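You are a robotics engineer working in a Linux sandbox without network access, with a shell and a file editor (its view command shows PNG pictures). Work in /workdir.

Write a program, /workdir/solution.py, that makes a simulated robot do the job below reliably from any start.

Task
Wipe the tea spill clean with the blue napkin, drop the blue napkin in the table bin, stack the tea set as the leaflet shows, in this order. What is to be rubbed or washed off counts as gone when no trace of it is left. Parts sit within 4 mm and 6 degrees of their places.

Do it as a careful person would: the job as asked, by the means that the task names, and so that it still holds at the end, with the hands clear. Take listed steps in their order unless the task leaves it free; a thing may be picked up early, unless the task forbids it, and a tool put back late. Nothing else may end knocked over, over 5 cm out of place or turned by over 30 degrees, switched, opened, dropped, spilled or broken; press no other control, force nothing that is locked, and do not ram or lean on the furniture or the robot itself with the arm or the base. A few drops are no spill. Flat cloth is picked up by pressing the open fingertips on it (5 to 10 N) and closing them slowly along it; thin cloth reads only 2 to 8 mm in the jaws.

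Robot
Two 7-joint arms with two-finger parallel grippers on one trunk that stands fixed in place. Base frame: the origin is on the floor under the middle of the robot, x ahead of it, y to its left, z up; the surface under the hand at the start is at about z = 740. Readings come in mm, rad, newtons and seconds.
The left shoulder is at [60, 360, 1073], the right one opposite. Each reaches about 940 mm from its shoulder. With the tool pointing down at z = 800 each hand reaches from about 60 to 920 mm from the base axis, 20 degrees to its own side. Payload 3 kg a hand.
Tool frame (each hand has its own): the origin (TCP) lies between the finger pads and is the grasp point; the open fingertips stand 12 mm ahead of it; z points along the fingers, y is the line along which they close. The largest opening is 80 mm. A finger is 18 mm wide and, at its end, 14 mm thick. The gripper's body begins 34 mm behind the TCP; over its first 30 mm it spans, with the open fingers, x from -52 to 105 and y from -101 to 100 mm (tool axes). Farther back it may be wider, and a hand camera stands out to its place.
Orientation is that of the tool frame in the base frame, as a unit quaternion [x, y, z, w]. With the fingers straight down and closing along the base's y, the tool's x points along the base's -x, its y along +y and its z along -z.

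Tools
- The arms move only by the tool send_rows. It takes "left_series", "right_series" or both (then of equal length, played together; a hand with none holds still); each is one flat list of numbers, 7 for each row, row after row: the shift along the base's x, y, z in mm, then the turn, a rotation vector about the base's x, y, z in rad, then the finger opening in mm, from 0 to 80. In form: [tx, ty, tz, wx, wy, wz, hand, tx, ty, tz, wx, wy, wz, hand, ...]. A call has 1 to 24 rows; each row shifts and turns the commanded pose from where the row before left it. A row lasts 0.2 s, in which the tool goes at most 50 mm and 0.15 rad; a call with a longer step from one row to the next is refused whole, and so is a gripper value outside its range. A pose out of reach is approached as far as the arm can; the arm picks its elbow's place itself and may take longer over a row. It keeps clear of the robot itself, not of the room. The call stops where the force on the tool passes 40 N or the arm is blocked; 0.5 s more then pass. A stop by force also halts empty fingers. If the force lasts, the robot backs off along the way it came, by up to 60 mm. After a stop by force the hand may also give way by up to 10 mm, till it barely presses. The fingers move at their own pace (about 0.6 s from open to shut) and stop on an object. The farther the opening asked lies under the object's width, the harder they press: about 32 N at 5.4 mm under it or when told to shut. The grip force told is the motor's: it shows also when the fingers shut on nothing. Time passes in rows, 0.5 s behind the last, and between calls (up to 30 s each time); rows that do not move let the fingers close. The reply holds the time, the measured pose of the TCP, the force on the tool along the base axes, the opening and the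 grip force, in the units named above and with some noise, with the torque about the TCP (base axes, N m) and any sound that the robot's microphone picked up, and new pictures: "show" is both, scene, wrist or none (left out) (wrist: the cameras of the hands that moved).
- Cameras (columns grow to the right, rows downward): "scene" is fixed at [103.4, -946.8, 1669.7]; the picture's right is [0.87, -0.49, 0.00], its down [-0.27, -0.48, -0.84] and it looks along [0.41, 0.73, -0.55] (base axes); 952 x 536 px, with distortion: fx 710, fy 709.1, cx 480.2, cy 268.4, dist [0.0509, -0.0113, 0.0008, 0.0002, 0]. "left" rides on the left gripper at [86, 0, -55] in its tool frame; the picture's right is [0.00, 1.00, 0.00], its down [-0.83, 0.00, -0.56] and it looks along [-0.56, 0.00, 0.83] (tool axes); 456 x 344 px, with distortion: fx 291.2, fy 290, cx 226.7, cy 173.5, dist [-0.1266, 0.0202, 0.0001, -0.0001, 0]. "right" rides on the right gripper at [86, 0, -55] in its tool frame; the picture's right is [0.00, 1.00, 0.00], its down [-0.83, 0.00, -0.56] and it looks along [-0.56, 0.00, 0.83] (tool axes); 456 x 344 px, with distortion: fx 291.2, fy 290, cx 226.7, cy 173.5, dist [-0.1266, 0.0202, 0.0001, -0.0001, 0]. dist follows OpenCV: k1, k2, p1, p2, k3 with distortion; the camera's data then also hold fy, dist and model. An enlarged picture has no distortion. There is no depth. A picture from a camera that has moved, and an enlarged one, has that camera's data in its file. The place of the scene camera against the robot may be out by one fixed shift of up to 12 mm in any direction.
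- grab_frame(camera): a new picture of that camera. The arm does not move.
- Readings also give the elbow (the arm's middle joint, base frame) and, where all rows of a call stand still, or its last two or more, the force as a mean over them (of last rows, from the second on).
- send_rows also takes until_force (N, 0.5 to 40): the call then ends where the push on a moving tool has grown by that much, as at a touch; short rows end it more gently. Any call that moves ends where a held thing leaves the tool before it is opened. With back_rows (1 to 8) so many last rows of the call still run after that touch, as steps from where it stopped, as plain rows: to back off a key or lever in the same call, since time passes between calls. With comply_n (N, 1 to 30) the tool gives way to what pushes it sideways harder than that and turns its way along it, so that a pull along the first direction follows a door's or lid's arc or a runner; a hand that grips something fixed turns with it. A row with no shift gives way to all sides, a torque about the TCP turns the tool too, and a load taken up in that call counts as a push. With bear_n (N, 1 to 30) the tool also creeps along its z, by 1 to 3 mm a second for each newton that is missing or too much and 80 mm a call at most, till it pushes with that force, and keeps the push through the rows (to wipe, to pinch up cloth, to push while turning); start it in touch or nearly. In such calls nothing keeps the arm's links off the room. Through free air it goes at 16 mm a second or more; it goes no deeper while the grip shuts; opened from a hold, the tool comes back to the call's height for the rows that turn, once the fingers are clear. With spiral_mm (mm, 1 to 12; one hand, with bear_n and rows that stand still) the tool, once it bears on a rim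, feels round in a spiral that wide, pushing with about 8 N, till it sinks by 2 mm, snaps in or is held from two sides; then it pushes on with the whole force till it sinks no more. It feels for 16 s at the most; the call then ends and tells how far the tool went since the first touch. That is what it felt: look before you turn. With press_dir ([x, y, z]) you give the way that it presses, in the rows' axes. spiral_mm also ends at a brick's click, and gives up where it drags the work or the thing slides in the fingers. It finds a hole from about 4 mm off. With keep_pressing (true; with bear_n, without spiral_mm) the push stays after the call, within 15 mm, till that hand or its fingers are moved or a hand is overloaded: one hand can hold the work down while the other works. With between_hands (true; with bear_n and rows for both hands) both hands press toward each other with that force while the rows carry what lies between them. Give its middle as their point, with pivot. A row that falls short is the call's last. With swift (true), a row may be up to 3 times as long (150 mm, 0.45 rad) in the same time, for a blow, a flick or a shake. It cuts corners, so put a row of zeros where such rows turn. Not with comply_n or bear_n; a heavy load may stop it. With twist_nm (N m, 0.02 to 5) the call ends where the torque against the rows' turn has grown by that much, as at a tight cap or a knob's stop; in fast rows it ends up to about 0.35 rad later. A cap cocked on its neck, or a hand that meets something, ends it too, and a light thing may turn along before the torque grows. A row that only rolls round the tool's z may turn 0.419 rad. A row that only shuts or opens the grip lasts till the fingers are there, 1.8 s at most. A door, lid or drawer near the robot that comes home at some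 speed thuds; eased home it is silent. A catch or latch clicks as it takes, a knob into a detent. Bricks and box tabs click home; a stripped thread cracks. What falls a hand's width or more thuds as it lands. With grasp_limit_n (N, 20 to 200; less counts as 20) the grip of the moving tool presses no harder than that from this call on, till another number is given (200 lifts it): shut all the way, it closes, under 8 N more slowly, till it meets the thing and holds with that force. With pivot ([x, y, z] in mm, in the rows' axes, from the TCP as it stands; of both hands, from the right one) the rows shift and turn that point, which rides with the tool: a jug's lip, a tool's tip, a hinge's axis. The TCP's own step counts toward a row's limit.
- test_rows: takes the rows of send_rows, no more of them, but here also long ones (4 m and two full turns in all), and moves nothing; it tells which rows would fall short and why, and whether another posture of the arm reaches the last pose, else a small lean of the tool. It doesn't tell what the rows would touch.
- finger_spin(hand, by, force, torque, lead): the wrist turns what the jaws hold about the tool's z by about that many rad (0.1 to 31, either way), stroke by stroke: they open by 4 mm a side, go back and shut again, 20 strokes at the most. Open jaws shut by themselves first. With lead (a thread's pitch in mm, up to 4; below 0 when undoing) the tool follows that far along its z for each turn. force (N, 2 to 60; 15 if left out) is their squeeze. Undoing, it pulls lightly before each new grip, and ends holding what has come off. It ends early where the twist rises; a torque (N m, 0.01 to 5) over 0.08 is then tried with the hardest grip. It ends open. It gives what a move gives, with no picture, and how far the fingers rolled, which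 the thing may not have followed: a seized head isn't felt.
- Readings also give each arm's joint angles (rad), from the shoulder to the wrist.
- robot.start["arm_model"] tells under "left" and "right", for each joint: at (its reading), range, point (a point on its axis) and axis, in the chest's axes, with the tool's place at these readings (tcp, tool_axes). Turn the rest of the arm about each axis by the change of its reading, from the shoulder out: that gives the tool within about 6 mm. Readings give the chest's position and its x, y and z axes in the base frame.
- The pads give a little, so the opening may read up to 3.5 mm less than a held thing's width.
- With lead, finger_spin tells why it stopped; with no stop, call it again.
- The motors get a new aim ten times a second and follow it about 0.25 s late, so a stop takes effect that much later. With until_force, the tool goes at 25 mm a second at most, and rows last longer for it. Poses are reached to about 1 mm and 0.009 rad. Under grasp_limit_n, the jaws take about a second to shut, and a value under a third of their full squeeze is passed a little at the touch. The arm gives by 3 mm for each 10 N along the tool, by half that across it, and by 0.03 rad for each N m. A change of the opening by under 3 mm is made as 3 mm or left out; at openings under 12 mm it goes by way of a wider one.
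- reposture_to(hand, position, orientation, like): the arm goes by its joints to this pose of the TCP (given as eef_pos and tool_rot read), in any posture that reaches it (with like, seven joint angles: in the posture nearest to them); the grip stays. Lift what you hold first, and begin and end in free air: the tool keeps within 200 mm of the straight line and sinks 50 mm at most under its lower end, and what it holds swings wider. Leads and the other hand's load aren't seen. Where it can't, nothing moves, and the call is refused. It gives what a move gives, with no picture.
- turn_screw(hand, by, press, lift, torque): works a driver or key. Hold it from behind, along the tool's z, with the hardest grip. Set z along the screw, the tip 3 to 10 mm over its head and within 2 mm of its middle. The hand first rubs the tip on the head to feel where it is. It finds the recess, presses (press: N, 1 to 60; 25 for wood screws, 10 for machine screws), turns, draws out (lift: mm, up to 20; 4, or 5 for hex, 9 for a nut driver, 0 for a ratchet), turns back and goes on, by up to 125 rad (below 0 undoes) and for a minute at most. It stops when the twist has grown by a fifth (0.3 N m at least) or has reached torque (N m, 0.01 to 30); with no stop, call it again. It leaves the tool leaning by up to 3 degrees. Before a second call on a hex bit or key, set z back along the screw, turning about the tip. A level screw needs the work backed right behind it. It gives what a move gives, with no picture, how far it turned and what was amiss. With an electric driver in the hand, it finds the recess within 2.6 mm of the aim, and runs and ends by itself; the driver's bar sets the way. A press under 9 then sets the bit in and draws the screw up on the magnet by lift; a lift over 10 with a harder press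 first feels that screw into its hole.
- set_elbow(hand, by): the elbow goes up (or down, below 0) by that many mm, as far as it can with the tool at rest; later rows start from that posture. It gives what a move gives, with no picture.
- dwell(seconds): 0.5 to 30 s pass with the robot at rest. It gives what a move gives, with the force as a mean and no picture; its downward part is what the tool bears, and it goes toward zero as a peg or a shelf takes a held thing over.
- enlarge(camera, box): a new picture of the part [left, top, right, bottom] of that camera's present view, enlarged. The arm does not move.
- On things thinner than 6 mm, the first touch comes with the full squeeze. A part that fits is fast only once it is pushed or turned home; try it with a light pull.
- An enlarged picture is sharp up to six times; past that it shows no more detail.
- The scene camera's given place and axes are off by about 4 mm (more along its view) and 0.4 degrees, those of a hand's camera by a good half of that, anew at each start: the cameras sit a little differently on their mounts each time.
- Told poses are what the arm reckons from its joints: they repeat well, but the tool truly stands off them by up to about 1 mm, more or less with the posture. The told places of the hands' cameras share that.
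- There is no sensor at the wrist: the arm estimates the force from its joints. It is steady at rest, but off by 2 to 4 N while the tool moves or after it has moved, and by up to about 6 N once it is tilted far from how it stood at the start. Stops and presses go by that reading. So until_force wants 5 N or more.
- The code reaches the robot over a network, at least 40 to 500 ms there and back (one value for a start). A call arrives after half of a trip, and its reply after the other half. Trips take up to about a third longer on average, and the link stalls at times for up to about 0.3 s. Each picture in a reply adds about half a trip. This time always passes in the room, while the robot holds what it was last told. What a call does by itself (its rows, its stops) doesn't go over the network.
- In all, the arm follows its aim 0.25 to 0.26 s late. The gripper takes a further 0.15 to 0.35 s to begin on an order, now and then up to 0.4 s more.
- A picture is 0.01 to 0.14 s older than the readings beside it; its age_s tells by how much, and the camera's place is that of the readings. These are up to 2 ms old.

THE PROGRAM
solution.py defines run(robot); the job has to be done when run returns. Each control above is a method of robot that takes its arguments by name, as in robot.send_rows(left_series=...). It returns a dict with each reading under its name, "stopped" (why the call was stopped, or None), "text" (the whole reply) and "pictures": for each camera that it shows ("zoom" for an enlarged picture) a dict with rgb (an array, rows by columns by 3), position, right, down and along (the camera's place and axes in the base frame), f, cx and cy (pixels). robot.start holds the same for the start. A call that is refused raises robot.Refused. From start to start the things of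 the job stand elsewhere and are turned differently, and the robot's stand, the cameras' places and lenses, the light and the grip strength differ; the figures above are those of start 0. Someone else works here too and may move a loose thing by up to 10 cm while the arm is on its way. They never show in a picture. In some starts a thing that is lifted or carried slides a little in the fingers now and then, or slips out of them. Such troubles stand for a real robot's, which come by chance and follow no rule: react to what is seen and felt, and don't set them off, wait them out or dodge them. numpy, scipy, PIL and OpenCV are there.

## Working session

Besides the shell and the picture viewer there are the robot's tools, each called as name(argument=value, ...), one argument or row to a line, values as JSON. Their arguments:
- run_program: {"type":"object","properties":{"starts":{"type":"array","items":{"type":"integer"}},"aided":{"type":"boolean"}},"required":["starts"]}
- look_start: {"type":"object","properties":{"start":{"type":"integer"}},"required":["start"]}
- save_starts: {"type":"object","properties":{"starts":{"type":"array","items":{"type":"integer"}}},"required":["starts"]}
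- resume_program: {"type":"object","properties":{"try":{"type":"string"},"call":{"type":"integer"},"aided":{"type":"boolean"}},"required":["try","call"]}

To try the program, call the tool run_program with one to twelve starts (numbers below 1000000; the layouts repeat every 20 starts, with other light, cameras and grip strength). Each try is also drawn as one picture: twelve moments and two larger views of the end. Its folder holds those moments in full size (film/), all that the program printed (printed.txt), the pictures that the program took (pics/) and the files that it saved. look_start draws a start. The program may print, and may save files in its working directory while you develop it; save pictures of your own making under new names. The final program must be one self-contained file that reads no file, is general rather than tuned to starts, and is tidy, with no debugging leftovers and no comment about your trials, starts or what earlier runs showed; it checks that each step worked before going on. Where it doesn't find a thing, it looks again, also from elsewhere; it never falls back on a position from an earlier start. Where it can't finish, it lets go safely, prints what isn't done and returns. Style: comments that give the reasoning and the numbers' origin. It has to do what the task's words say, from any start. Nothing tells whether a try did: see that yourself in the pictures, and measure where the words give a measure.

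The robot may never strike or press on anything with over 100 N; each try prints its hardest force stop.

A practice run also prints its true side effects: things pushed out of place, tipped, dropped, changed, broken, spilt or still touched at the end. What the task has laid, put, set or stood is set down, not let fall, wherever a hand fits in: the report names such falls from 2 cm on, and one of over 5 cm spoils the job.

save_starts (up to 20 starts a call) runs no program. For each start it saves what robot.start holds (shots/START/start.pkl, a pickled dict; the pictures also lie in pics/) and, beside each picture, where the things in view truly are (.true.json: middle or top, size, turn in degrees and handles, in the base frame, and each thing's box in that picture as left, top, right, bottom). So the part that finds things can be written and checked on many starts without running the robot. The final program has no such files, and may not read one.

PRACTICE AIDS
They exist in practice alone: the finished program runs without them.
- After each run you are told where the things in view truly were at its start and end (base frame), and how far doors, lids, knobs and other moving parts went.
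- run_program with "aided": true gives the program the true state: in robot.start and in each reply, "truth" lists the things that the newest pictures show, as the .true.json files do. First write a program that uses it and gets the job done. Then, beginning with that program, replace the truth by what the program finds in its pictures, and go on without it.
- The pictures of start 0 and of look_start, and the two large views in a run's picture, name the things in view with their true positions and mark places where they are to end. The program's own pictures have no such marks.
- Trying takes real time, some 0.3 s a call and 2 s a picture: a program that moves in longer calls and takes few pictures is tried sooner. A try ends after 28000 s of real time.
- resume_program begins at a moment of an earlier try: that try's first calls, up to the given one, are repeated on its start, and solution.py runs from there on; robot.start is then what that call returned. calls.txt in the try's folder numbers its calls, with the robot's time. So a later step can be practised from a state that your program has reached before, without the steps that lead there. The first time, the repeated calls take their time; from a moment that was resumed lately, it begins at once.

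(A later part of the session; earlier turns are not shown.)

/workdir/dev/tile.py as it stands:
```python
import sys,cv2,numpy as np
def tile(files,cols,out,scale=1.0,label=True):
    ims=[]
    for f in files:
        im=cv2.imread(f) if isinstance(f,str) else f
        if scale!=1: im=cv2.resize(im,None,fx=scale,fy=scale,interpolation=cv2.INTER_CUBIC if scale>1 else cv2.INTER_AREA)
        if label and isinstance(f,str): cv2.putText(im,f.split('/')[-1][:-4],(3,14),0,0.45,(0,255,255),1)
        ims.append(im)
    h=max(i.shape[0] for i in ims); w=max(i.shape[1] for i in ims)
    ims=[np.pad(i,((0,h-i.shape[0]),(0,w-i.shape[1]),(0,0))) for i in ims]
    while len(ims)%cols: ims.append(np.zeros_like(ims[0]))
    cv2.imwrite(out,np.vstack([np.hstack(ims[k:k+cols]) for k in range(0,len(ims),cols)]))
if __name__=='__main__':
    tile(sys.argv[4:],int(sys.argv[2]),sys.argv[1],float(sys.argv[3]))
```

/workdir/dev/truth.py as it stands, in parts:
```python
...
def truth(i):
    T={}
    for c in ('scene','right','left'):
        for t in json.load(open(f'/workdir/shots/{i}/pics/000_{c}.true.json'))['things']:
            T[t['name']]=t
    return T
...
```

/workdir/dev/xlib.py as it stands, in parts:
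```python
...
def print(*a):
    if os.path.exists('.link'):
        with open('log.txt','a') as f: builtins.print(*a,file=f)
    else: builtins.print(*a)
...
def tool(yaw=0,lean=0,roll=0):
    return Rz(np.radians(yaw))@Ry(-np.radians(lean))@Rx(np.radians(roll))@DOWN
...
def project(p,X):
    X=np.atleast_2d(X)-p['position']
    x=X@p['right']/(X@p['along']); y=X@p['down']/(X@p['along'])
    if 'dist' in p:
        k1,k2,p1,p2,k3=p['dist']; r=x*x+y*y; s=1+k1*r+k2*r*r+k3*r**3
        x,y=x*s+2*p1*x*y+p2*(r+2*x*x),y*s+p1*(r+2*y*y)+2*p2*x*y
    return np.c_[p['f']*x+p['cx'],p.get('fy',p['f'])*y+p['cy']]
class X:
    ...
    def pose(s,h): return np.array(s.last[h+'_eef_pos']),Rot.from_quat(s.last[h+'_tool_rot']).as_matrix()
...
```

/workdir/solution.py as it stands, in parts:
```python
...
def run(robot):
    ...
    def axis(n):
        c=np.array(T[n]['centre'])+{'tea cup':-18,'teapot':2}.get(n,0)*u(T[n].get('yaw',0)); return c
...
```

run_program(
  starts=[0,2,3,8,10,11,13,14,15,16,17,19],
  aided=true,
)

```text
start 0: the program ran to its end; ended at 66 s after 57 calls; force stops 0; side effects: none; picture: runs/008_start0/film.png
truly, at the start (base frame, mm): blue napkin middle [645.0, 265.0, 759.0], its own corners [[590.0, 317.0, 750.0], [590.0, 212.0, 752.0], [700.0, 212.0, 751.0], [700.0, 318.0, 751.0]], 100% lying open; tea spill middle [630.0, 125.0, 740.0], turned 0.0 degrees; square trivet middle [785.0, 57.0, 743.0], turned -95.0 degrees; tea cup middle [609.0, 20.0, 773.0], turned 61.0 degrees; teapot middle [774.0, -150.0, 777.0], turned -5.0 degrees; tea strainer middle [712.0, -309.0, 771.0], turned -23.0 degrees; teapot lid middle [554.0, -153.0, 756.0], turned 137.0 degrees
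truly, at the end (base frame, mm): blue napkin middle [645.0, 265.0, 759.0], its own corners [[590.0, 317.0, 750.0], [590.0, 212.0, 752.0], [700.0, 212.0, 751.0], [700.0, 318.0, 751.0]], 100% lying open; tea spill middle [630.0, 125.0, 740.0], turned 0.0 degrees; table bin top [881.0, 285.0, 744.0], turned 1.0 degrees; square trivet middle [785.0, 57.0, 743.0], turned -95.0 degrees; tea cup middle [597.0, 100.0, 773.0], turned 67.0 degrees; teapot middle [774.0, -150.0, 777.0], turned -5.0 degrees; tea strainer middle [712.0, -309.0, 771.0], turned -23.0 degrees; teapot lid middle [554.0, -153.0, 756.0], turned 137.0 degrees

start 2: the program ran to its end; ended at 71 s after 57 calls; force stops 0; side effects: none; picture: runs/008_start2/film.png
truly, at the start (base frame, mm): blue napkin middle [621.0, 52.0, 759.0], its own corners [[553.0, 87.0, 750.0], [583.0, -14.0, 752.0], [688.0, 18.0, 751.0], [658.0, 118.0, 751.0]], 100% lying open; table bin top [907.0, 181.0, 744.0], turned -7.0 degrees; square trivet middle [776.0, -53.0, 743.0], turned 179.0 degrees; tea cup middle [606.0, -80.0, 773.0], turned -53.0 degrees; teapot middle [789.0, -254.0, 777.0], turned -99.0 degrees; tea strainer middle [612.0, -343.0, 771.0], turned -14.0 degrees; teapot lid middle [669.0, -245.0, 756.0], turned -5.0 degrees
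truly, at the end (base frame, mm): blue napkin middle [621.0, 52.0, 759.0], its own corners [[553.0, 87.0, 750.0], [583.0, -14.0, 752.0], [688.0, 18.0, 751.0], [658.0, 118.0, 751.0]], 100% lying open; table bin top [907.0, 181.0, 744.0], turned -7.0 degrees; square trivet middle [776.0, -53.0, 743.0], turned 179.0 degrees; tea cup middle [606.0, -80.0, 773.0], turned -53.0 degrees; teapot middle [789.0, -254.0, 777.0], turned -99.0 degrees; tea strainer middle [612.0, -343.0, 771.0], turned -14.0 degrees; teapot lid middle [669.0, -245.0, 756.0], turned -5.0 degrees

start 3: the program ran to its end; ended at 67 s after 57 calls; force stops 0; side effects: none; picture: runs/008_start3/film.png
truly, at the start (base frame, mm): blue napkin middle [645.0, 365.0, 759.0], its own corners [[590.0, 417.0, 750.0], [590.0, 312.0, 752.0], [700.0, 312.0, 751.0], [700.0, 418.0, 751.0]], 100% lying open; table bin top [923.0, 371.0, 744.0], turned -7.0 degrees; square trivet middle [785.0, 119.0, 743.0], turned 98.0 degrees; tea cup middle [617.0, 214.0, 773.0], turned 170.0 degrees; teapot middle [731.0, -148.0, 777.0], turned -63.0 degrees; tea strainer middle [597.0, -85.0, 771.0], turned -103.0 degrees; teapot lid middle [616.0, 53.0, 756.0], turned 13.0 degrees; white caddy lid middle [840.0, -430.0, 747.0], turned 0.0 degrees
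truly, at the end (base frame, mm): blue napkin middle [645.0, 365.0, 759.0], its own corners [[590.0, 417.0, 750.0], [590.0, 312.0, 752.0], [700.0, 312.0, 751.0], [700.0, 418.0, 751.0]], 100% lying open; table bin top [923.0, 371.0, 744.0], turned -7.0 degrees; square trivet middle [785.0, 119.0, 743.0], turned 98.0 degrees; tea cup middle [617.0, 214.0, 773.0], turned 170.0 degrees; teapot middle [731.0, -148.0, 777.0], turned -63.0 degrees; tea strainer middle [597.0, -85.0, 771.0], turned -103.0 degrees; teapot lid middle [616.0, 53.0, 756.0], turned 13.0 degrees

start 8: the program ran to its end; ended at 66 s after 57 calls; force stops 0; side effects: none; picture: runs/008_start8/film.png
truly, at the start (base frame, mm): blue napkin middle [645.0, 125.0, 759.0], its own corners [[578.0, 161.0, 750.0], [607.0, 59.0, 752.0], [712.0, 89.0, 751.0], [684.0, 191.0, 751.0]], 100% lying open; table bin top [803.0, 211.0, 744.0], turned 4.0 degrees; square trivet middle [803.0, -81.0, 743.0], turned 81.0 degrees; tea cup middle [619.0, -10.0, 773.0], turned -30.0 degrees; teapot middle [797.0, -300.0, 777.0], turned -27.0 degrees; tea strainer middle [595.0, -352.0, 771.0], turned -80.0 degrees; teapot lid middle [655.0, -147.0, 756.0], turned 7.0 degrees; table bin middle [803.0, 211.0, 790.0], turned 4.0 degrees
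truly, at the end (base frame, mm): blue napkin middle [645.0, 125.0, 759.0], its own corners [[578.0, 161.0, 750.0], [607.0, 59.0, 752.0], [712.0, 89.0, 751.0], [684.0, 191.0, 751.0]], 100% lying open; table bin top [803.0, 211.0, 744.0], turned 4.0 degrees; square trivet middle [803.0, -81.0, 743.0], turned 81.0 degrees; tea cup middle [619.0, -10.0, 773.0], turned -30.0 degrees; teapot middle [797.0, -300.0, 777.0], turned -27.0 degrees; tea strainer middle [595.0, -352.0, 771.0], turned -80.0 degrees; teapot lid middle [655.0, -147.0, 756.0], turned 7.0 degrees

start 10: the program ran to its end; ended at 72 s after 57 calls; force stops 0; side effects: none; picture: runs/008_start10/film.png
truly, at the start (base frame, mm): blue napkin middle [645.0, 365.0, 759.0], its own corners [[590.0, 417.0, 750.0], [590.0, 312.0, 752.0], [700.0, 312.0, 751.0], [700.0, 418.0, 751.0]], 100% lying open; tea spill middle [630.0, 225.0, 740.0], turned 0.0 degrees; square trivet middle [796.0, 151.0, 743.0], turned -94.0 degrees; tea cup middle [602.0, 34.0, 773.0], turned 104.0 degrees; teapot middle [744.0, -144.0, 777.0], turned -126.0 degrees; tea strainer middle [599.0, -112.0, 771.0], turned -22.0 degrees; teapot lid middle [601.0, -214.0, 756.0], turned 173.0 degrees
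truly, at the end (base frame, mm): blue napkin middle [645.0, 365.0, 759.0], its own corners [[590.0, 417.0, 750.0], [590.0, 312.0, 752.0], [700.0, 312.0, 751.0], [700.0, 418.0, 751.0]], 100% lying open; tea spill middle [630.0, 225.0, 740.0], turned 0.0 degrees; square trivet middle [796.0, 151.0, 743.0], turned -94.0 degrees; tea cup middle [602.0, 34.0, 773.0], turned 104.0 degrees; teapot middle [744.0, -144.0, 777.0], turned -126.0 degrees; tea strainer middle [599.0, -112.0, 771.0], turned -22.0 degrees; teapot lid middle [601.0, -214.0, 756.0], turned 173.0 degrees

start 11: the program ran to its end; ended at 64 s after 57 calls; force stops 0; side effects: none; picture: runs/008_start11/film.png
truly, at the start (base frame, mm): blue napkin middle [771.0, 269.0, 759.0], its own corners [[755.0, 343.0, 750.0], [696.0, 256.0, 752.0], [787.0, 195.0, 751.0], [846.0, 282.0, 751.0]], 100% lying open; tea spill middle [630.0, 225.0, 740.0], turned 0.0 degrees; square trivet middle [789.0, 98.0, 743.0], turned -98.0 degrees; tea cup middle [606.0, 140.0, 773.0], turned -30.0 degrees; teapot middle [778.0, -112.0, 777.0], turned 125.0 degrees; tea strainer middle [613.0, -196.0, 771.0], turned 158.0 degrees; teapot lid middle [612.0, -19.0, 756.0], turned -8.0 degrees
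truly, at the end (base frame, mm): blue napkin middle [771.0, 269.0, 759.0], its own corners [[755.0, 343.0, 750.0], [696.0, 256.0, 752.0], [787.0, 195.0, 751.0], [846.0, 282.0, 751.0]], 100% lying open; tea spill middle [630.0, 225.0, 740.0], turned 0.0 degrees; square trivet middle [789.0, 98.0, 743.0], turned -98.0 degrees; tea cup middle [606.0, 140.0, 773.0], turned -30.0 degrees; teapot middle [778.0, -112.0, 777.0], turned 125.0 degrees; tea strainer middle [613.0, -196.0, 771.0], turned 158.0 degrees; teapot lid middle [612.0, -19.0, 756.0], turned -8.0 degrees

start 13: the program ran to its end; ended at 79 s after 57 calls; force stops 0; side effects: none; picture: runs/008_start13/film.png
truly, at the start (base frame, mm): blue napkin middle [615.0, 104.0, 759.0], its own corners [[540.0, 116.0, 750.0], [599.0, 29.0, 752.0], [690.0, 91.0, 751.0], [631.0, 178.0, 751.0]], 100% lying open; table bin top [832.0, 212.0, 744.0], turned -17.0 degrees; square trivet middle [789.0, -3.0, 743.0], turned -92.0 degrees; tea cup middle [614.0, -27.0, 773.0], turned -103.0 degrees; teapot middle [757.0, -323.0, 777.0], turned -80.0 degrees; tea strainer middle [736.0, -140.0, 771.0], turned -162.0 degrees; teapot lid middle [606.0, -193.0, 756.0], turned -26.0 degrees; napkin rest middle [615.0, 104.0, 751.0], turned -56.0 degrees; table bin middle [832.0, 212.0, 790.0], turned -17.0 degrees
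truly, at the end (base frame, mm): blue napkin middle [615.0, 104.0, 759.0], its own corners [[540.0, 116.0, 750.0], [599.0, 29.0, 752.0], [690.0, 91.0, 751.0], [631.0, 178.0, 751.0]], 100% lying open; table bin top [832.0, 212.0, 744.0], turned -17.0 degrees; square trivet middle [789.0, -3.0, 743.0], turned -92.0 degrees; tea cup middle [614.0, -27.0, 773.0], turned -103.0 degrees; teapot middle [757.0, -323.0, 777.0], turned -80.0 degrees; tea strainer middle [736.0, -140.0, 771.0], turned -162.0 degrees; teapot lid middle [606.0, -193.0, 756.0], turned -26.0 degrees

start 14: the program ran to its end; ended at 91 s after 57 calls; force stops 0; side effects: none; picture: runs/008_start14/film.png
truly, at the start (base frame, mm): blue napkin middle [656.0, 274.0, 759.0], its own corners [[610.0, 334.0, 750.0], [594.0, 230.0, 752.0], [702.0, 213.0, 751.0], [719.0, 317.0, 751.0]], 100% lying open; tea spill middle [630.0, 225.0, 740.0], turned 0.0 degrees; square trivet middle [773.0, 135.0, 743.0], turned -87.0 degrees; tea cup middle [630.0, 130.0, 773.0], turned 89.0 degrees; teapot middle [704.0, -57.0, 777.0], turned 98.0 degrees; tea strainer middle [802.0, -202.0, 771.0], turned -10.0 degrees; teapot lid middle [598.0, -6.0, 756.0], turned -1.0 degrees
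truly, at the end (base frame, mm): blue napkin middle [656.0, 274.0, 759.0], its own corners [[610.0, 334.0, 750.0], [594.0, 230.0, 752.0], [702.0, 213.0, 751.0], [719.0, 317.0, 751.0]], 100% lying open; tea spill middle [630.0, 225.0, 740.0], turned 0.0 degrees; square trivet middle [773.0, 135.0, 743.0], turned -87.0 degrees; tea cup middle [630.0, 130.0, 773.0], turned 89.0 degrees; teapot middle [704.0, -57.0, 777.0], turned 98.0 degrees; tea strainer middle [802.0, -202.0, 771.0], turned -10.0 degrees; teapot lid middle [598.0, -6.0, 756.0], turned -1.0 degrees

start 15: the program ran to its end; ended at 81 s after 57 calls; force stops 0; side effects: none; picture: runs/008_start15/film.png
truly, at the start (base frame, mm): blue napkin middle [645.0, 165.0, 759.0], its own corners [[590.0, 217.0, 750.0], [590.0, 112.0, 752.0], [700.0, 112.0, 751.0], [700.0, 218.0, 751.0]], 100% lying open; tea spill middle [630.0, 25.0, 740.0], turned 0.0 degrees; table bin top [856.0, 137.0, 744.0], turned 10.0 degrees; square trivet middle [787.0, -87.0, 743.0], turned -85.0 degrees; tea cup middle [613.0, -106.0, 773.0], turned -173.0 degrees; teapot middle [736.0, -337.0, 777.0], turned 102.0 degrees; tea strainer middle [560.0, -403.0, 771.0], turned -105.0 degrees; teapot lid middle [589.0, -264.0, 756.0], turned -12.0 degrees; table bin middle [856.0, 137.0, 790.0], turned 10.0 degrees
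truly, at the end (base frame, mm): blue napkin middle [645.0, 165.0, 759.0], its own corners [[590.0, 217.0, 750.0], [590.0, 112.0, 752.0], [700.0, 112.0, 751.0], [700.0, 218.0, 751.0]], 100% lying open; tea spill middle [630.0, 25.0, 740.0], turned 0.0 degrees; table bin top [856.0, 137.0, 744.0], turned 10.0 degrees; square trivet middle [787.0, -87.0, 743.0], turned -85.0 degrees; tea cup middle [613.0, -106.0, 773.0], turned -173.0 degrees; teapot middle [736.0, -337.0, 777.0], turned 102.0 degrees; tea strainer middle [560.0, -403.0, 771.0], turned -105.0 degrees; teapot lid middle [589.0, -264.0, 756.0], turned -12.0 degrees

start 16: the program ran to its end; ended at 68 s after 57 calls; force stops 0; side effects: none; picture: runs/008_start16/film.png
truly, at the start (base frame, mm): blue napkin middle [709.0, 162.0, 759.0], its own corners [[638.0, 188.0, 750.0], [681.0, 91.0, 752.0], [781.0, 136.0, 751.0], [739.0, 233.0, 751.0]], 100% lying open; tea spill middle [630.0, 125.0, 740.0], turned 0.0 degrees; square trivet middle [750.0, -40.0, 743.0], turned 87.0 degrees; tea cup middle [575.0, 100.0, 773.0], turned 121.0 degrees; teapot middle [734.0, -284.0, 777.0], turned 145.0 degrees; tea strainer middle [578.0, -254.0, 771.0], turned -38.0 degrees; teapot lid middle [603.0, -58.0, 756.0], turned -83.0 degrees; napkin rest middle [709.0, 162.0, 751.0], turned -66.0 degrees; table bin middle [896.0, 277.0, 790.0], turned -3.0 degrees
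truly, at the end (base frame, mm): blue napkin middle [709.0, 162.0, 759.0], its own corners [[638.0, 188.0, 750.0], [681.0, 91.0, 752.0], [781.0, 136.0, 751.0], [739.0, 233.0, 751.0]], 100% lying open; tea spill middle [630.0, 125.0, 740.0], turned 0.0 degrees; table bin top [896.0, 277.0, 744.0], turned -3.0 degrees; square trivet middle [750.0, -40.0, 743.0], turned 87.0 degrees; tea cup middle [575.0, 100.0, 773.0], turned 121.0 degrees; teapot middle [734.0, -284.0, 777.0], turned 145.0 degrees; tea strainer middle [578.0, -254.0, 771.0], turned -38.0 degrees; teapot lid middle [603.0, -58.0, 756.0], turned -83.0 degrees

start 17: the program ran to its end; ended at 80 s after 57 calls; force stops 0; side effects: none; picture: runs/008_start17/film.png
truly, at the start (base frame, mm): blue napkin middle [617.0, 267.0, 759.0], its own corners [[569.0, 326.0, 750.0], [556.0, 221.0, 752.0], [665.0, 209.0, 751.0], [678.0, 313.0, 751.0]], 100% lying open; table bin top [863.0, 367.0, 744.0], turned 19.0 degrees; square trivet middle [776.0, 129.0, 743.0], turned -92.0 degrees; tea cup middle [641.0, 139.0, 773.0], turned -88.0 degrees; teapot middle [758.0, -161.0, 777.0], turned 57.0 degrees; tea strainer middle [611.0, -220.0, 771.0], turned 148.0 degrees; teapot lid middle [599.0, -73.0, 756.0], turned -31.0 degrees
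truly, at the end (base frame, mm): blue napkin middle [617.0, 267.0, 759.0], its own corners [[569.0, 326.0, 750.0], [556.0, 221.0, 752.0], [665.0, 209.0, 751.0], [678.0, 313.0, 751.0]], 100% lying open; table bin top [863.0, 367.0, 744.0], turned 19.0 degrees; square trivet middle [776.0, 129.0, 743.0], turned -92.0 degrees; tea cup middle [641.0, 139.0, 773.0], turned -88.0 degrees; teapot middle [758.0, -161.0, 777.0], turned 57.0 degrees; tea strainer middle [611.0, -220.0, 771.0], turned 148.0 degrees; teapot lid middle [599.0, -73.0, 756.0], turned -31.0 degrees

start 19: the program ran to its end; ended at 83 s after 57 calls; force stops 0; side effects: none; picture: runs/008_start19/film.png
truly, at the start (base frame, mm): blue napkin middle [713.0, 172.0, 759.0], its own corners [[650.0, 213.0, 750.0], [669.0, 110.0, 752.0], [777.0, 130.0, 751.0], [758.0, 234.0, 751.0]], 100% lying open; tea spill middle [630.0, 125.0, 740.0], turned 0.0 degrees; square trivet middle [748.0, -64.0, 743.0], turned -178.0 degrees; tea cup middle [585.0, 88.0, 773.0], turned 82.0 degrees; teapot middle [748.0, -273.0, 777.0], turned 38.0 degrees; tea strainer middle [593.0, -267.0, 771.0], turned -128.0 degrees; teapot lid middle [587.0, -114.0, 756.0], turned -29.0 degrees
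truly, at the end (base frame, mm): blue napkin middle [713.0, 172.0, 759.0], its own corners [[650.0, 213.0, 750.0], [669.0, 110.0, 752.0], [777.0, 130.0, 751.0], [758.0, 234.0, 751.0]], 100% lying open; tea spill middle [630.0, 125.0, 740.0], turned 0.0 degrees; square trivet middle [748.0, -64.0, 743.0], turned -178.0 degrees; tea cup middle [585.0, 88.0, 773.0], turned 82.0 degrees; teapot middle [748.0, -273.0, 777.0], turned 38.0 degrees; tea strainer middle [593.0, -267.0, 771.0], turned -128.0 degrees; teapot lid middle [587.0, -114.0, 756.0], turned -29.0 degrees
```

```bash
cd /workdir; python3 - <<'E'
import sys; sys.path.insert(0,'dev')
from tile import *; import pickle,glob
ims=[]
for s,idx in ((10,(0,1,2,8,9,10)),(14,(0,1,2,8,9,10)),(14,(3,5,6,11,14,16)),(0,(2,3,4,7,15,17))):
    for i in idx: ims.append(pickle.load(open(f'runs/008_start{s}/shot{i:03d}.pkl','rb'))['rgb'][...,::-1].copy())
tile(ims,6,'tmp/a.png',0.66)
E
```

```text
(no output)
```

View /workdir/tmp/a.png

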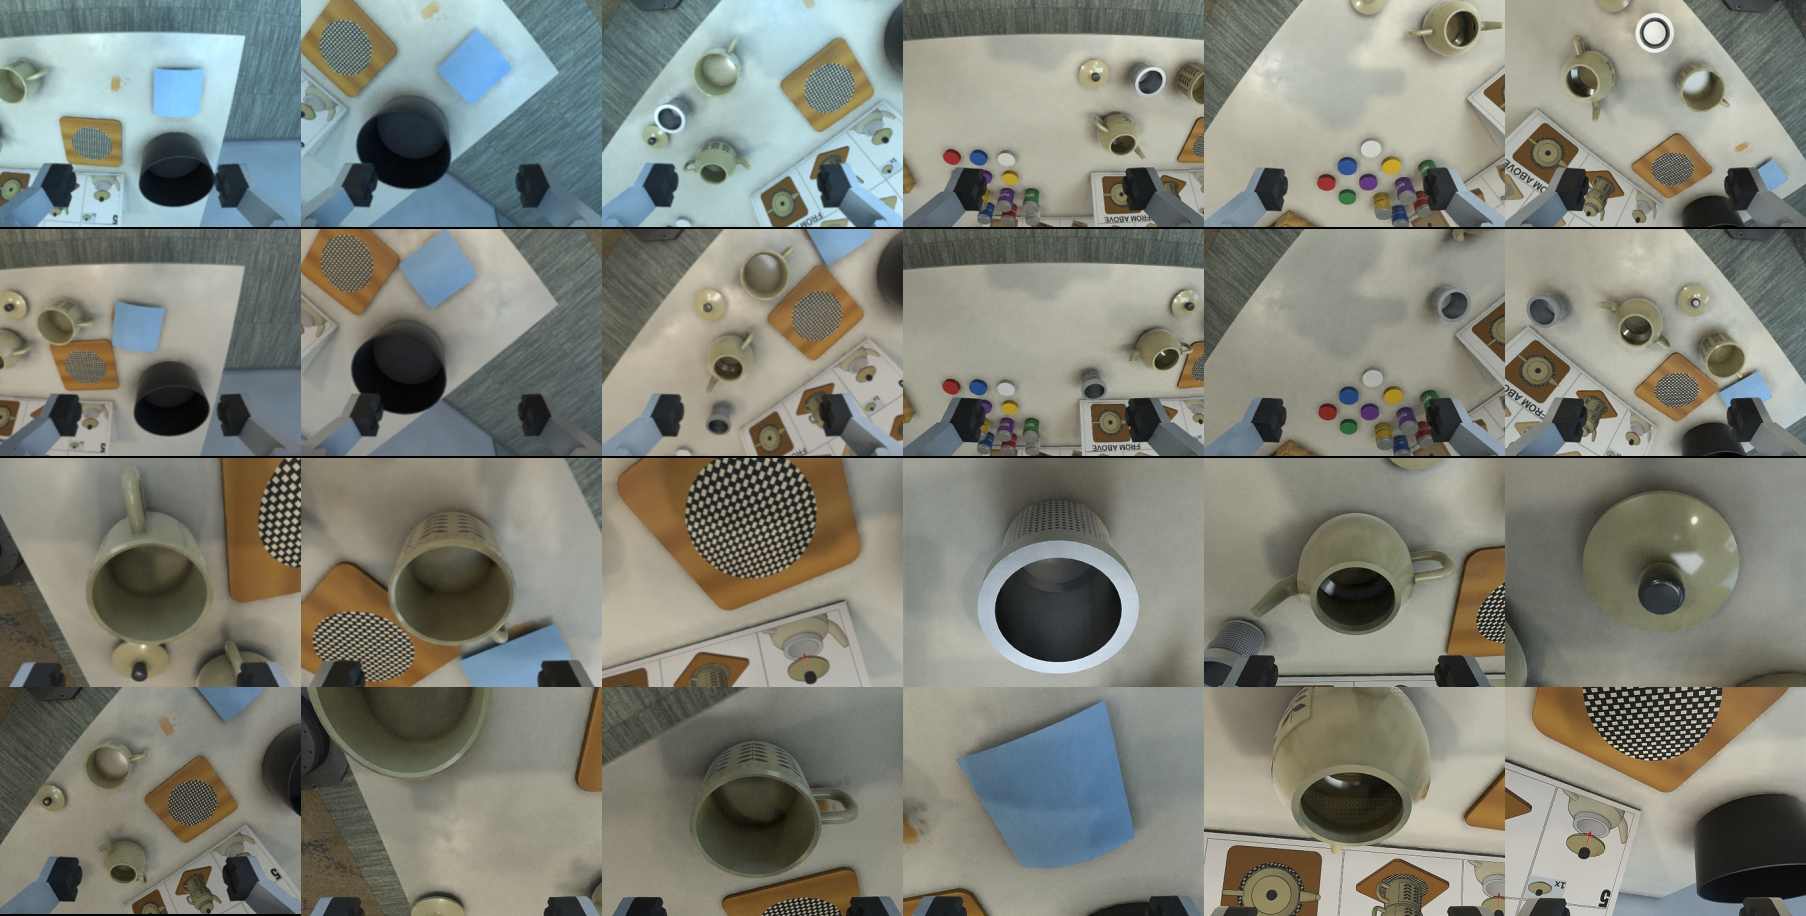

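```bash
cd /workdir; cat > dev/p1_shapes.py <<'E'
from itertools import combinations, product

import cv2
import numpy as np
from scipy import ndimage
from scipy.optimize import least_squares
from scipy.spatial import cKDTree
from scipy.spatial.transform import Rotation

TABLE = 740.0  # height of the table top, from the task sheet
UP = np.array([0.0, 0.0, 1.0])
DEG = np.pi / 180


class Trouble(Exception):
    """A step did not go as planned. It may be worth another attempt."""


# ---------------------------------------------------------------- geometry

def turn(vector):
    return Rotation.from_rotvec(vector).as_matrix()


def turn_of(matrix):
    return Rotation.from_matrix(matrix).as_rotvec()


def heading(angle):
    """The level unit vector(s) at that angle from the x axis."""
    return np.stack([np.cos(angle), np.sin(angle), np.zeros_like(angle)], -1)


def bearing(vector):
    return np.arctan2(vector[1], vector[0])


def wrap(angle, period=2 * np.pi):
    return (angle + period / 2) % period - period / 2


def norm(vectors):
    return np.linalg.norm(vectors, axis=-1)


def unit(vectors):
    return vectors / np.maximum(norm(vectors), 1e-9)[..., None]


def along(line, step):
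    """Points about `step` apart on a polyline, and the segment that each lies on."""
    points, segments = [], []
    for a, b in zip(line[:-1], line[1:]):
        count = max(1, round(norm(b - a) / step))
        points += [a + (b - a) * (k + 0.5) / count for k in range(count)]
        segments += [b - a] * count
    return np.array(points), np.array(segments)


def circle(radius, z):
    """Points and tangents of a level circle round the z axis."""
    angles = np.linspace(0, 2 * np.pi, 64 if radius > 15 else 24, endpoint=False)
    return radius * heading(angles) + z * UP, heading(angles + np.pi / 2)


# ------------------------------------------------------------------ shapes
# A shape stands on z = 0 of its own frame. It tells which edges show from a viewpoint (to fit
# it to a picture), how deep a point lies in it (what it hides) and its skin (what to keep off).

class Turned:
    """A body of revolution, with tubes in its x-z plane for handle (+x) and spout."""

    def __init__(self, profile, mouth=None, tubes=()):
        self.profile = np.array(profile, float)  # (radius, z) from the foot up
        self.mouth = mouth  # inner radius at the top
        self.tubes = [np.array(tube, float) for tube in tubes]  # (x, z, radius)
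        self.radius, self.height = self.profile.max(0)
        self.period = 2 * np.pi if tubes else 0  # the turn after which it looks the same
        self.beads = np.vstack([along(tube, 4)[0] for tube in self.tubes] + [np.zeros((0, 3))])
        self.centres = np.insert(self.beads[:, :2], 1, 0, axis=1)
        self.skin = np.vstack(
            [circle(r, z)[0][::2] for r, z in [*along(self.profile, 12)[0], self.profile[-1]]]
            + [self.centres + self.beads[:, 2:] * side for side in np.r_[np.eye(3), -np.eye(3)]])
        top, widest = self.profile[-1], self.profile[self.profile[:, 0] == self.radius][-1]
        self.rings = [top, (mouth, self.height) if mouth else widest]  # whole from above

    def depth(self, points):
        z = points[..., 2]
        wall = np.interp(z, self.profile[:, 1], self.profile[:, 0]) - norm(points[..., :2])
        depth = np.minimum(wall, np.minimum(z, self.height - z))
        if self.tubes:
            near = abs(points[..., 1]) < self.beads[:, 2].max()
            inside = self.beads[:, 2] - norm(points[near][:, None] - self.centres)
            depth[near] = np.maximum(depth[near], inside.max(1))
        return depth

    def edges(self, eye):
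        found = [circle(self.mouth, self.height)] if self.mouth else []
        slopes = unit(np.diff(np.vstack([(0, 0), self.profile, (0, self.height)]), axis=0))
        for corner, below, above in zip(self.profile, slopes[:-1], slopes[1:]):
            # A sharp convex corner always shows, a blunt one only where it is the outline.
            points, tangents = circle(*corner)
            outward, sight = np.cross(tangents, UP), eye - points
            faces = [((s[1] * outward - s[0] * UP) * sight).sum(1) > 0 for s in (below, above)]
            bend = wrap(bearing(above) - bearing(below))
            shown = (bend > 60 * DEG) | (bend > 0) & (faces[0] != faces[1])
            found.append((points[shown], tangents[shown]))
        # The outline of each cone of the wall: where its normal is square to the line of sight.
        (r, z), (dr, dz) = (a.T for a in along(self.profile, 3))
        cosine = (r + (eye[2] - z) * dr / np.maximum(dz, 1e-6)) / max(norm(eye[:2]), 1e-6)
        shown = abs(cosine) < 1
        for side in (-1, 1):
            outward = heading(bearing(eye) + side * np.arccos(cosine[shown]))
            found.append((outward * r[shown, None] + UP * z[shown, None],
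                          unit(outward * dr[shown, None] + UP * dz[shown, None])))
            for tube in self.tubes:
                beads, steps = along(tube, 2.5)
                centres, tangents = (np.insert(a[:, :2], 1, 0, axis=1) for a in (beads, steps))
                across = unit(np.cross(tangents, eye - centres))
                found.append((centres + side * beads[:, 2:] * across, unit(tangents)))
        return tuple(np.vstack(part) for part in zip(*found))


class Slab:
    """A plate with rounded corners. With `sag`, its top arches down to both y sides."""

    def __init__(self, length, width, height, corner, sag=0.0, disc=None):
        self.half = np.array([length, width]) / 2
        self.height, self.corner, self.sag = height, corner, sag
        self.radius = norm(self.half - corner) + corner
        self.period = np.pi / 2 if length == width else np.pi
        self.rings = [(disc, height)] if disc else []
        ways = heading((np.arange(4)[:, None] + np.linspace(0.01, 0.99, 4)).ravel() * np.pi / 2)
        corners = np.sign(ways[:, :2]) * (self.half - corner) + corner * ways[:, :2]
        flat, steps = along(np.vstack([corners, corners[0]]), 4)
        self.outline = self.on_top(flat)
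        self.tangents = unit(self.on_top(flat + 0.01 * steps) - self.outline)
        self.skin = np.vstack([self.on_top(flat[::2] * share) for share in (1, 0.6, 0.2)])

    def top(self, y):
        return self.height - self.sag * (y / self.half[1]) ** 2

    def on_top(self, flat):
        return np.c_[flat, self.top(flat[:, 1])]

    def depth(self, points):
        beyond = abs(points[..., :2]) - (self.half - self.corner)
        side = self.corner - norm(np.maximum(beyond, 0)) - np.minimum(beyond.max(-1), 0)
        z = points[..., 2]
        return np.minimum(side, np.minimum(z, self.top(points[..., 1]) - z))

    def edges(self, eye):
        found = [(self.outline, self.tangents)] + [circle(*ring) for ring in self.rings]
        return tuple(np.vstack(part) for part in zip(*found))


def handle(root, reach, low, high, bend=12.0, radius=4.3):
    """The centre line of a C-shaped handle."""
    arc = [(reach - bend + bend * np.sin(a), bend - bend * np.cos(a))
           for a in np.linspace(0, np.pi / 2, 4)]
    line = [(root, high), *[(x, high - z) for x, z in arc],
            *[(x, low + z) for x, z in arc[::-1]], (root, low)]
    return [(x, z, radius) for x, z in line]


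# The things' own dimensions in mm, measured on close-up pictures of them.
SHAPES = {
    "trivet": Slab(158, 158, 7, corner=15, disc=52),
    "cup": Turned([(34, 0), (40, 6), (40, 66)], 36.3, [handle(41, 71.7, 17, 52)]),
    "teapot": Turned([(30, 0), (34, 3), (34, 8), (40, 8), (46, 18), (47, 32), (44.5, 52),
                      (33, 68), (32, 74)], 28,
                     [handle(47, 75, 21, 55.5), [(-47, 32, 10), (-63, 39, 8.5), (-77.5, 68, 5)]]),
    "strainer": Turned([(21, 0), (26.5, 6), (26.5, 52), (31, 52), (31, 62)], 24),
    "lid": Turned([(19, 0), (22.5, 3), (22.5, 8), (32, 8), (32, 11), (7, 18), (8.7, 21),
                   (8.7, 31), (7, 33)]),
    "bin": Turned([(85, 0), (88, 100)], 85),
    "napkin": Slab(110, 105, 25, corner=1, sag=14),  # as it lies draped over its block
    "block": Slab(80, 45, 21, corner=3),
}


class Thing:
    """A shape at a place: `pos` is the middle of its foot, `rot` its axes in the base frame."""

    def __init__(self, name, pos, rot=np.eye(3)):
        self.name, self.shape = name, SHAPES[name]
        self.pos, self.rot = np.array(pos, float), rot

    @property
    def yaw(self):
        return bearing(self.rot[:, 0])

    @property
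    def tilt(self):
        return np.arccos(min(1.0, self.rot[2, 2]))

    @property
    def skin(self):
        return self.to_base(self.shape.skin)

    def to_base(self, points):
        return points @ self.rot.T + self.pos

    def to_own(self, points):
        return (points - self.pos) @ self.rot

    def moved(self, shift=(0, 0, 0), spin=(0, 0, 0)):
        return Thing(self.name, self.pos + shift, turn(spin) @ self.rot)

    def hides(self, points, eye, margin=-0.4):
        """Whether it, grown by `margin`, stands between each point and the eye.

        The default shrinks it a little, so that it does not hide its own outline.
        """
        points, eye = self.to_own(points), self.to_own(eye)
        middle = self.shape.height / 2 * UP
        size = norm(self.shape.skin - middle).max() + abs(margin)
        rays = unit(eye - points)
        nearest = ((middle - points) * rays).sum(1)
        close = norm(points + rays * np.maximum(nearest, 0)[:, None] - middle) < size
        steps = np.maximum(nearest[close, None] + np.arange(-size, size, 3.0), 0)
        hidden = np.zeros(len(points), bool)
        hidden[close] = (self.shape.depth(
            points[close, None] + rays[close, None] * steps[..., None]) > -margin).any(1)
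        return hidden


def gripper_boxes(opening):
    """The gripper as boxes (low and high corner, tool frame); the first four are the fingers.

    Sizes are from the task sheet, split up after a side view of the gripper.
    """
    w = opening / 2
    return np.array([
        [(-9, w, -9), (9, w + 14, 12)], [(-9, -w - 14, -9), (9, -w, 12)],
        [(-11, w + 7, -34), (11, w + 26, -9)], [(-11, -w - 26, -34), (11, -w - 7, -9)],
        [(-19, -101, -60), (19, 101, -34)],  # palm
        [(-32, -104, -110), (32, 104, -60)],
        [(68, -18, -90), (110, 18, -42)],  # camera
        [(-53, -15, -88), (-26, 15, -34)],  # fitting opposite the camera
        [(-60, -60, -300), (60, 60, -110)],  # wrist
    ], float)


E
cat > dev/p2_vision.py <<'E'
# ---------------------------------------------------------------- pictures

def sample(image, uv):
    """The image's values at pixel places given in an array of any shape (..., 2)."""
    flat = uv.reshape(-1, 2).astype(np.float32)
    rows = np.pad(flat, ((0, 1024 - len(flat) % 1024), (0, 0))).reshape(-1, 1024, 2)
    values = cv2.remap(image, rows, None, cv2.INTER_LINEAR, borderMode=cv2.BORDER_CONSTANT)
    return values.reshape(-1, *image.shape[2:])[:len(flat)].reshape(uv.shape[:-1] + image.shape[2:])


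class Camera:
    """A hand camera at one moment.

    `mount` is the shift and turn (camera axes) by which it sits off its told pose. All pictures
    of a hand share that array, so calibrating it corrects the earlier pictures too.
    """

    def __init__(self, data, mount):
        self.told_axes = np.array([data["right"], data["down"], data["along"]]).T
        self.told_eye = np.array(data["position"])
        self.focal = np.array([data["f"], data.get("fy", data["f"])])
        self.centre = np.array([data["cx"], data["cy"]])
        self.dist = np.array(data.get("dist", np.zeros(5)), float)
        self.size = np.array(data["rgb"].shape[1::-1])
        self.mount = mount

    @property
    def axes(self):
        return self.told_axes @ turn(self.mount[3:])

    @property
    def eye(self):
        return self.told_eye + self.told_axes @ self.mount[:3]

    def project(self, points):
        local = (points - self.eye) @ self.axes
        x, y = (np.clip(local[..., k] / np.maximum(local[..., 2], 1e-3), -1.5, 1.5) for k in (0, 1))
        k1, k2, p1, p2, k3 = self.dist
        r2 = x * x + y * y
        gain = 1 + r2 * (k1 + r2 * (k2 + r2 * k3)) + 2 * (p1 * y + p2 * x)
        return np.stack([x * gain + p2 * r2, y * gain + p1 * r2], -1) * self.focal + self.centre

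    def rays(self, uv):
        plain = cv2.undistortPoints(((uv - self.centre) / self.focal)[:, None], np.eye(3), self.dist)
        return unit(np.c_[plain[:, 0], np.ones(len(uv))] @ self.axes.T)

    def pixels_per_mm(self, point):
        return self.focal[0] / max((point - self.eye) @ self.axes[:, 2], 30.0)


class View(Camera):
    """A picture. Its channels are logarithms (brightness, red against green, yellow against
    blue), in which exposure and colour cast are mere offsets that edges do not feel."""

    def __init__(self, data, mount, tcp, tool, opening):
        super().__init__(data, mount)
        self.rgb = np.ascontiguousarray(data["rgb"])
        red, green, blue = np.log(self.rgb.astype(np.float32) + 20).transpose(2, 0, 1)
        self.tones = np.dstack([(red + green + blue) / 3, red - green, (red + green) / 2 - blue])
        # Colour counts double: the glaze differs from the table in tint more than in brightness.
        smooth = cv2.GaussianBlur(self.tones * np.float32([1, 2, 2]), (0, 0), 0.9)
        self.slopes = [cv2.Sobel(smooth, -1, 1 - k, k, scale=1 / 8) for k in (0, 1)]
        # Most of any picture is smooth, so its median slope tells the grain.
        self.grain = max(2.5 * np.median(norm(np.dstack(self.slopes))), 0.008)
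        fingers = np.zeros(self.rgb.shape[:2], np.uint8)
        for box in gripper_boxes(opening)[:4]:
            corners = self.project(np.array(list(product(*box.T))) @ tool.T + tcp)
            cv2.fillConvexPoly(fingers, cv2.convexHull(np.int32(corners)), 1)
        self.clear = np.float32(ndimage.binary_erosion(fingers == 0, iterations=4))

    def shows(self, points):
        return sample(self.clear, self.project(points)) > 0.5

    def edge_at(self, uv, normals):
        """The slope across the normals, and how like an edge that is: 1 for a clear edge,
        -1 for one that crosses it, 0 on average in plain or patterned places."""
        gx, gy = (sample(slope, uv) for slope in self.slopes)
        nx, ny = normals[..., :1], normals[..., 1:]
        across, lengthwise = ((gx * nx + gy * ny) ** 2).sum(-1), ((gx * ny - gy * nx) ** 2).sum(-1)
        likeness = (across - lengthwise) / (across + lengthwise + self.grain ** 2)
        return np.sqrt(across), likeness * sample(self.clear, uv)

    def trace(self, points, tangents):
        """Where edge points fall in the picture, and their normals there."""
        uv = self.project(points)
        return uv, unit(self.project(points + 0.1 * tangents) - uv)[..., ::-1] * (1, -1)

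    def outline(self, thing, others=()):
        """The thing's edge points and tangents that should show here, in the base frame."""
        points, tangents = thing.shape.edges(thing.to_own(self.eye))
        points, tangents = thing.to_base(points), tangents @ thing.rot.T
        shown = self.shows(points)
        for body in [thing, *(other for other in others if other.name != thing.name)]:
            shown[shown] = ~body.hides(points[shown], self.eye)
        return points[shown], tangents[shown]

    def match(self, thing, others, reach):
        """Pair the thing's edge points with the picture's edges within `reach` mm.

        Gives the points (own frame), normals, edge pixels and weights (0: no edge there).
        """
        points, tangents = self.outline(thing, others)
        uv, normals = self.trace(points, tangents)
        span = max(reach * self.pixels_per_mm(thing.pos), 1.5)
        steps = np.arange(-np.ceil(2 * span) - 1, np.ceil(2 * span) + 2) / 2
        slope, likeness = self.edge_at(uv[:, None] + steps[:, None] * normals[:, None],
                                       normals[:, None])
        before, here, after = slope[:, :-2], slope[:, 1:-1], slope[:, 2:]
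        weight = np.where((here >= before) & (here > after) & (likeness[:, 1:-1] > 0.35),
                          likeness[:, 1:-1], 0)
        offset = steps[1:-1] + 0.25 * (after - before) / np.maximum(2 * here - before - after, 1e-9)
        merit = weight * np.sqrt(here) * np.exp(-(steps[1:-1] / span) ** 2)
        best = np.arange(len(uv)), merit.argmax(1)
        offset = np.where(weight[best] > 0, offset[best], 0)
        return thing.to_own(points), normals, uv + offset[:, None] * normals, weight[best]


# ------------------------------------------------- fitting shapes to pictures

# How far a fit may shift (mm) and turn (rad) a thing, as standard deviations in base axes.
STANDING = np.array([10, 10, 0, 0, 0, 0.3])
LOOSE = np.array([4, 4, 3, 0.08, 0.08, 0.15])
MOUNT = np.array([2.5, 2.5, 3.5, 0.004, 0.004, 0.004])  # the task sheet's mounting error


def slide(thing, views, others, span, step):
    """The thing shifted, by up to `span` mm each way, to where its edges show best."""
    shifts = np.array([(x, y, 0.0) for x, y in product(np.arange(-span, span + 0.01, step), repeat=2)])
    score = -1e-3 * norm(shifts)
    for view in views:
        points, tangents = (a[::2] for a in view.outline(thing, others))
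        normals = view.trace(points, tangents)[1]
        score += view.edge_at(view.project(points + shifts[:, None]), normals)[1].sum(1)
    return thing.moved(shifts[score.argmax()])


def swivel(thing, views, others, span, step=3 * DEG):
    """The thing turned about its axis, by up to `span` each way, to where its edges show best."""
    def score(candidate):
        # An edge that should show and doesn't counts against a turn; a hidden one is neutral.
        return sum((view.edge_at(*view.trace(*view.outline(candidate, others)))[1] - 0.25).sum()
                   for view in views)
    if not thing.shape.period:
        return thing
    return max((thing.moved(spin=a * thing.rot[:, 2]) for a in np.arange(-span, span, step)), key=score)


def refine(sightings, others, freedom, mounts=(), reaches=(2.5, 1.5, 1.0)):
    """Fit each (thing, views) to the edges by robust least squares; also the mounts, if given."""
    things = [thing for thing, _ in sightings]
    spread = np.array([freedom] * len(things) + [MOUNT] * len(mounts))
    free = spread > 0
    change = np.array([np.zeros(6)] * len(things) + list(mounts))

    def apply(scaled):
        change[free] = scaled * spread[free]
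        for mount, values in zip(mounts, change[len(things):]):
            mount[:] = values
        return [thing.moved(c[:3], c[3:]) for thing, c in zip(things, change)]

    def misfit(scaled):
        placed = apply(scaled)
        gaps = np.concatenate([
            ((view.project(placed[k].to_base(points)) - edge) * normals).sum(1) * weight
            for k, view, (points, normals, edge, weight) in matches])
        # Cauchy loss at about a pixel: shadows and highlights make stray edges.
        return np.r_[np.sign(gaps) * np.sqrt(np.log1p((gaps / 0.8) ** 2)), scaled]

    scaled = change[free] / spread[free]
    for reach in reaches:
        matches = [(k, view, view.match(thing, others, reach))
                   for k, thing in enumerate(apply(scaled)) for view in sightings[k][1]]
        scaled = least_squares(misfit, scaled, max_nfev=12).x
    return apply(scaled)


def support(thing, views, others=()):
    """The share of the thing's expected edge points at which the pictures do show an edge.

    Twenty missing points are added, so that a mere glimpse cannot score well.
    """
    weights = np.concatenate([view.match(thing, others, 0.7)[3] for view in views] + [np.zeros(20)])
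    return np.mean(weights > 0)


E
cat > dev/off.py <<'E'
"""offline helpers"""
import sys,pickle,glob,time
sys.path.insert(0,'/workdir/dev')
from tile import tile
for f in sorted(glob.glob('/workdir/dev/p[0-9]_*.py')): exec(compile(open(f).read(),f,'exec'),globals())
np.set_printoptions(precision=2,suppress=True,linewidth=160)
NAMES={'trivet':'square trivet','cup':'tea cup','teapot':'teapot','strainer':'tea strainer','lid':'teapot lid','bin':'table bin','napkin':'blue napkin','block':'napkin rest'}
def true_thing(n,T):
    t=T.get(NAMES[n])
    if t is None: return None
    c=np.array(t.get('centre',t.get('top')),float)
    if n=='napkin':
        k=np.array(t['own_corners']); yaw=bearing(k[3]+k[2]-k[0]-k[1])
    else: yaw=t['yaw']*DEG+(np.pi/2 if n=='block' else 0)
    c=c+{'cup':-18,'teapot':POT_OFF}.get(n,0)*heading(yaw); c[2]=t['foot_top_z'][0] if 'foot_top_z' in t else 740
    return Thing(n,c,turn(yaw*UP))
POT_OFF=2
def mkview(p,mounts):
    h=p['cam']; s=p['state']
    v=View(p,mounts[h],np.array(s[h+'_eef_pos']),Rotation.from_quat(s[h+'_tool_rot']).as_matrix(),s[h+'_gripper_width'])
    v.tag=p.get('tag'); v.truth=p.get('truth'); v.hand=h; v.state=s
    return v
def load(run):
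    mounts={'left':np.zeros(6),'right':np.zeros(6)}
    P=[pickle.load(open(f,'rb')) for f in sorted(glob.glob(run+'/shot*.pkl'))]
    return [mkview(p,mounts) for p in P if p['cam']!='scene'],mounts
def draw(v,things,others=(),k=1.5):
    im=cv2.resize(v.rgb[...,::-1],None,fx=k,fy=k,interpolation=cv2.INTER_CUBIC)
    for t in things:
        pts,n,e,w=v.match(t,others or things,0.7)
        for q,ww in zip(v.project(t.to_base(pts)),w):
            cv2.circle(im,tuple(np.int32(((q+.5)*k-.5)*16)),14,(0,255,0) if ww>0 else (0,0,255),-1,cv2.LINE_AA,4)
    return im
E
cat > tmp/t1.py <<'E'
import sys; sys.path.insert(0,'/workdir/dev')
from off import *
def solve(run,verbose=True):
    V,M=load(run); T={}
    for v in V[::-1]:
        for k,t in v.truth.items(): T.setdefault(k,t)
    th=[t for t in (true_thing(n,T) for n in NAMES if n!='block') if t]
    out=[]
    for h in M:
        W=[v for v in V if v.hand==h and v.tag=='survey']
        S=[(t,[v for v in W if v.shows(t.skin).mean()>.6]) for t in th]
        S=[(slide(t,vs,th,8,1.5),vs) for t,vs in S if vs and t.name not in('bin','napkin')]
        f=refine(S,th,STANDING,[M[h]])
        S=[(t,vs+[v for v in V if v.hand==h and v.tag==NAMES[t.name]]) for t,(_,vs) in zip(f,S)]
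        f=refine(S,th,STANDING,[M[h]],(3,2,1.5,1))
        S=[(t,vs) for t,(_,vs) in zip(f,S)]
        for t in th:
            if t.name in('bin','napkin') and h=='left':
                vs=[v for v in V if v.hand==h and v.tag in(NAMES[t.name],'survey')]; S.append((refine([(t,vs)],th,STANDING)[0],vs))
        out+=S
        if verbose: print(run[-2:],h[0],M[h][:3],M[h][3:]/DEG,' '.join(f"{t.name[:3]}{(t.pos-true_thing(t.name,T).pos)[:2].round(1)}{support(t,vs,th):.2f}" for t,vs in S))
    return out,th,M
if __name__=='__main__':
    t0=time.time()
    S,th,M=solve('runs/008_start13'); print(time.time()-t0)
    ims=[draw(v,[t],th,1.2) for t,vs in S for v in [v for v in vs if v.tag!='survey'][:2]]
    ims.append(draw(S[0][1][0],[t for t,_ in S if S[0][1][0] in _],th,1.2))
    tile(ims[:9]+ims[-3:],4,'tmp/a.png',0.85)
E
python3 tmp/t1.py
```

```text
13 l [-1.75 -2.01 -3.5 ] [ 0.09  0.41 -0.04] tri[-2.7 -0.9]0.81 cup[-2.9 -2.9]0.51 str[-1.2 -2.5]0.87 lid[-2.4 -2.3]0.84 bin[ 0.5 -2.1]0.74 nap[-1.  -1.3]0.76
13 r [ 0.5  -1.24  5.8 ] [-0.15  0.37  0.1 ] tri[-1.5 -1.1]0.83 cup[-1.  -3.1]0.77 tea[-0.8 -1.2]0.73 str[-0.5 -0.9]0.87 lid[-0.3 -0.7]0.93
2.6659090518951416
```

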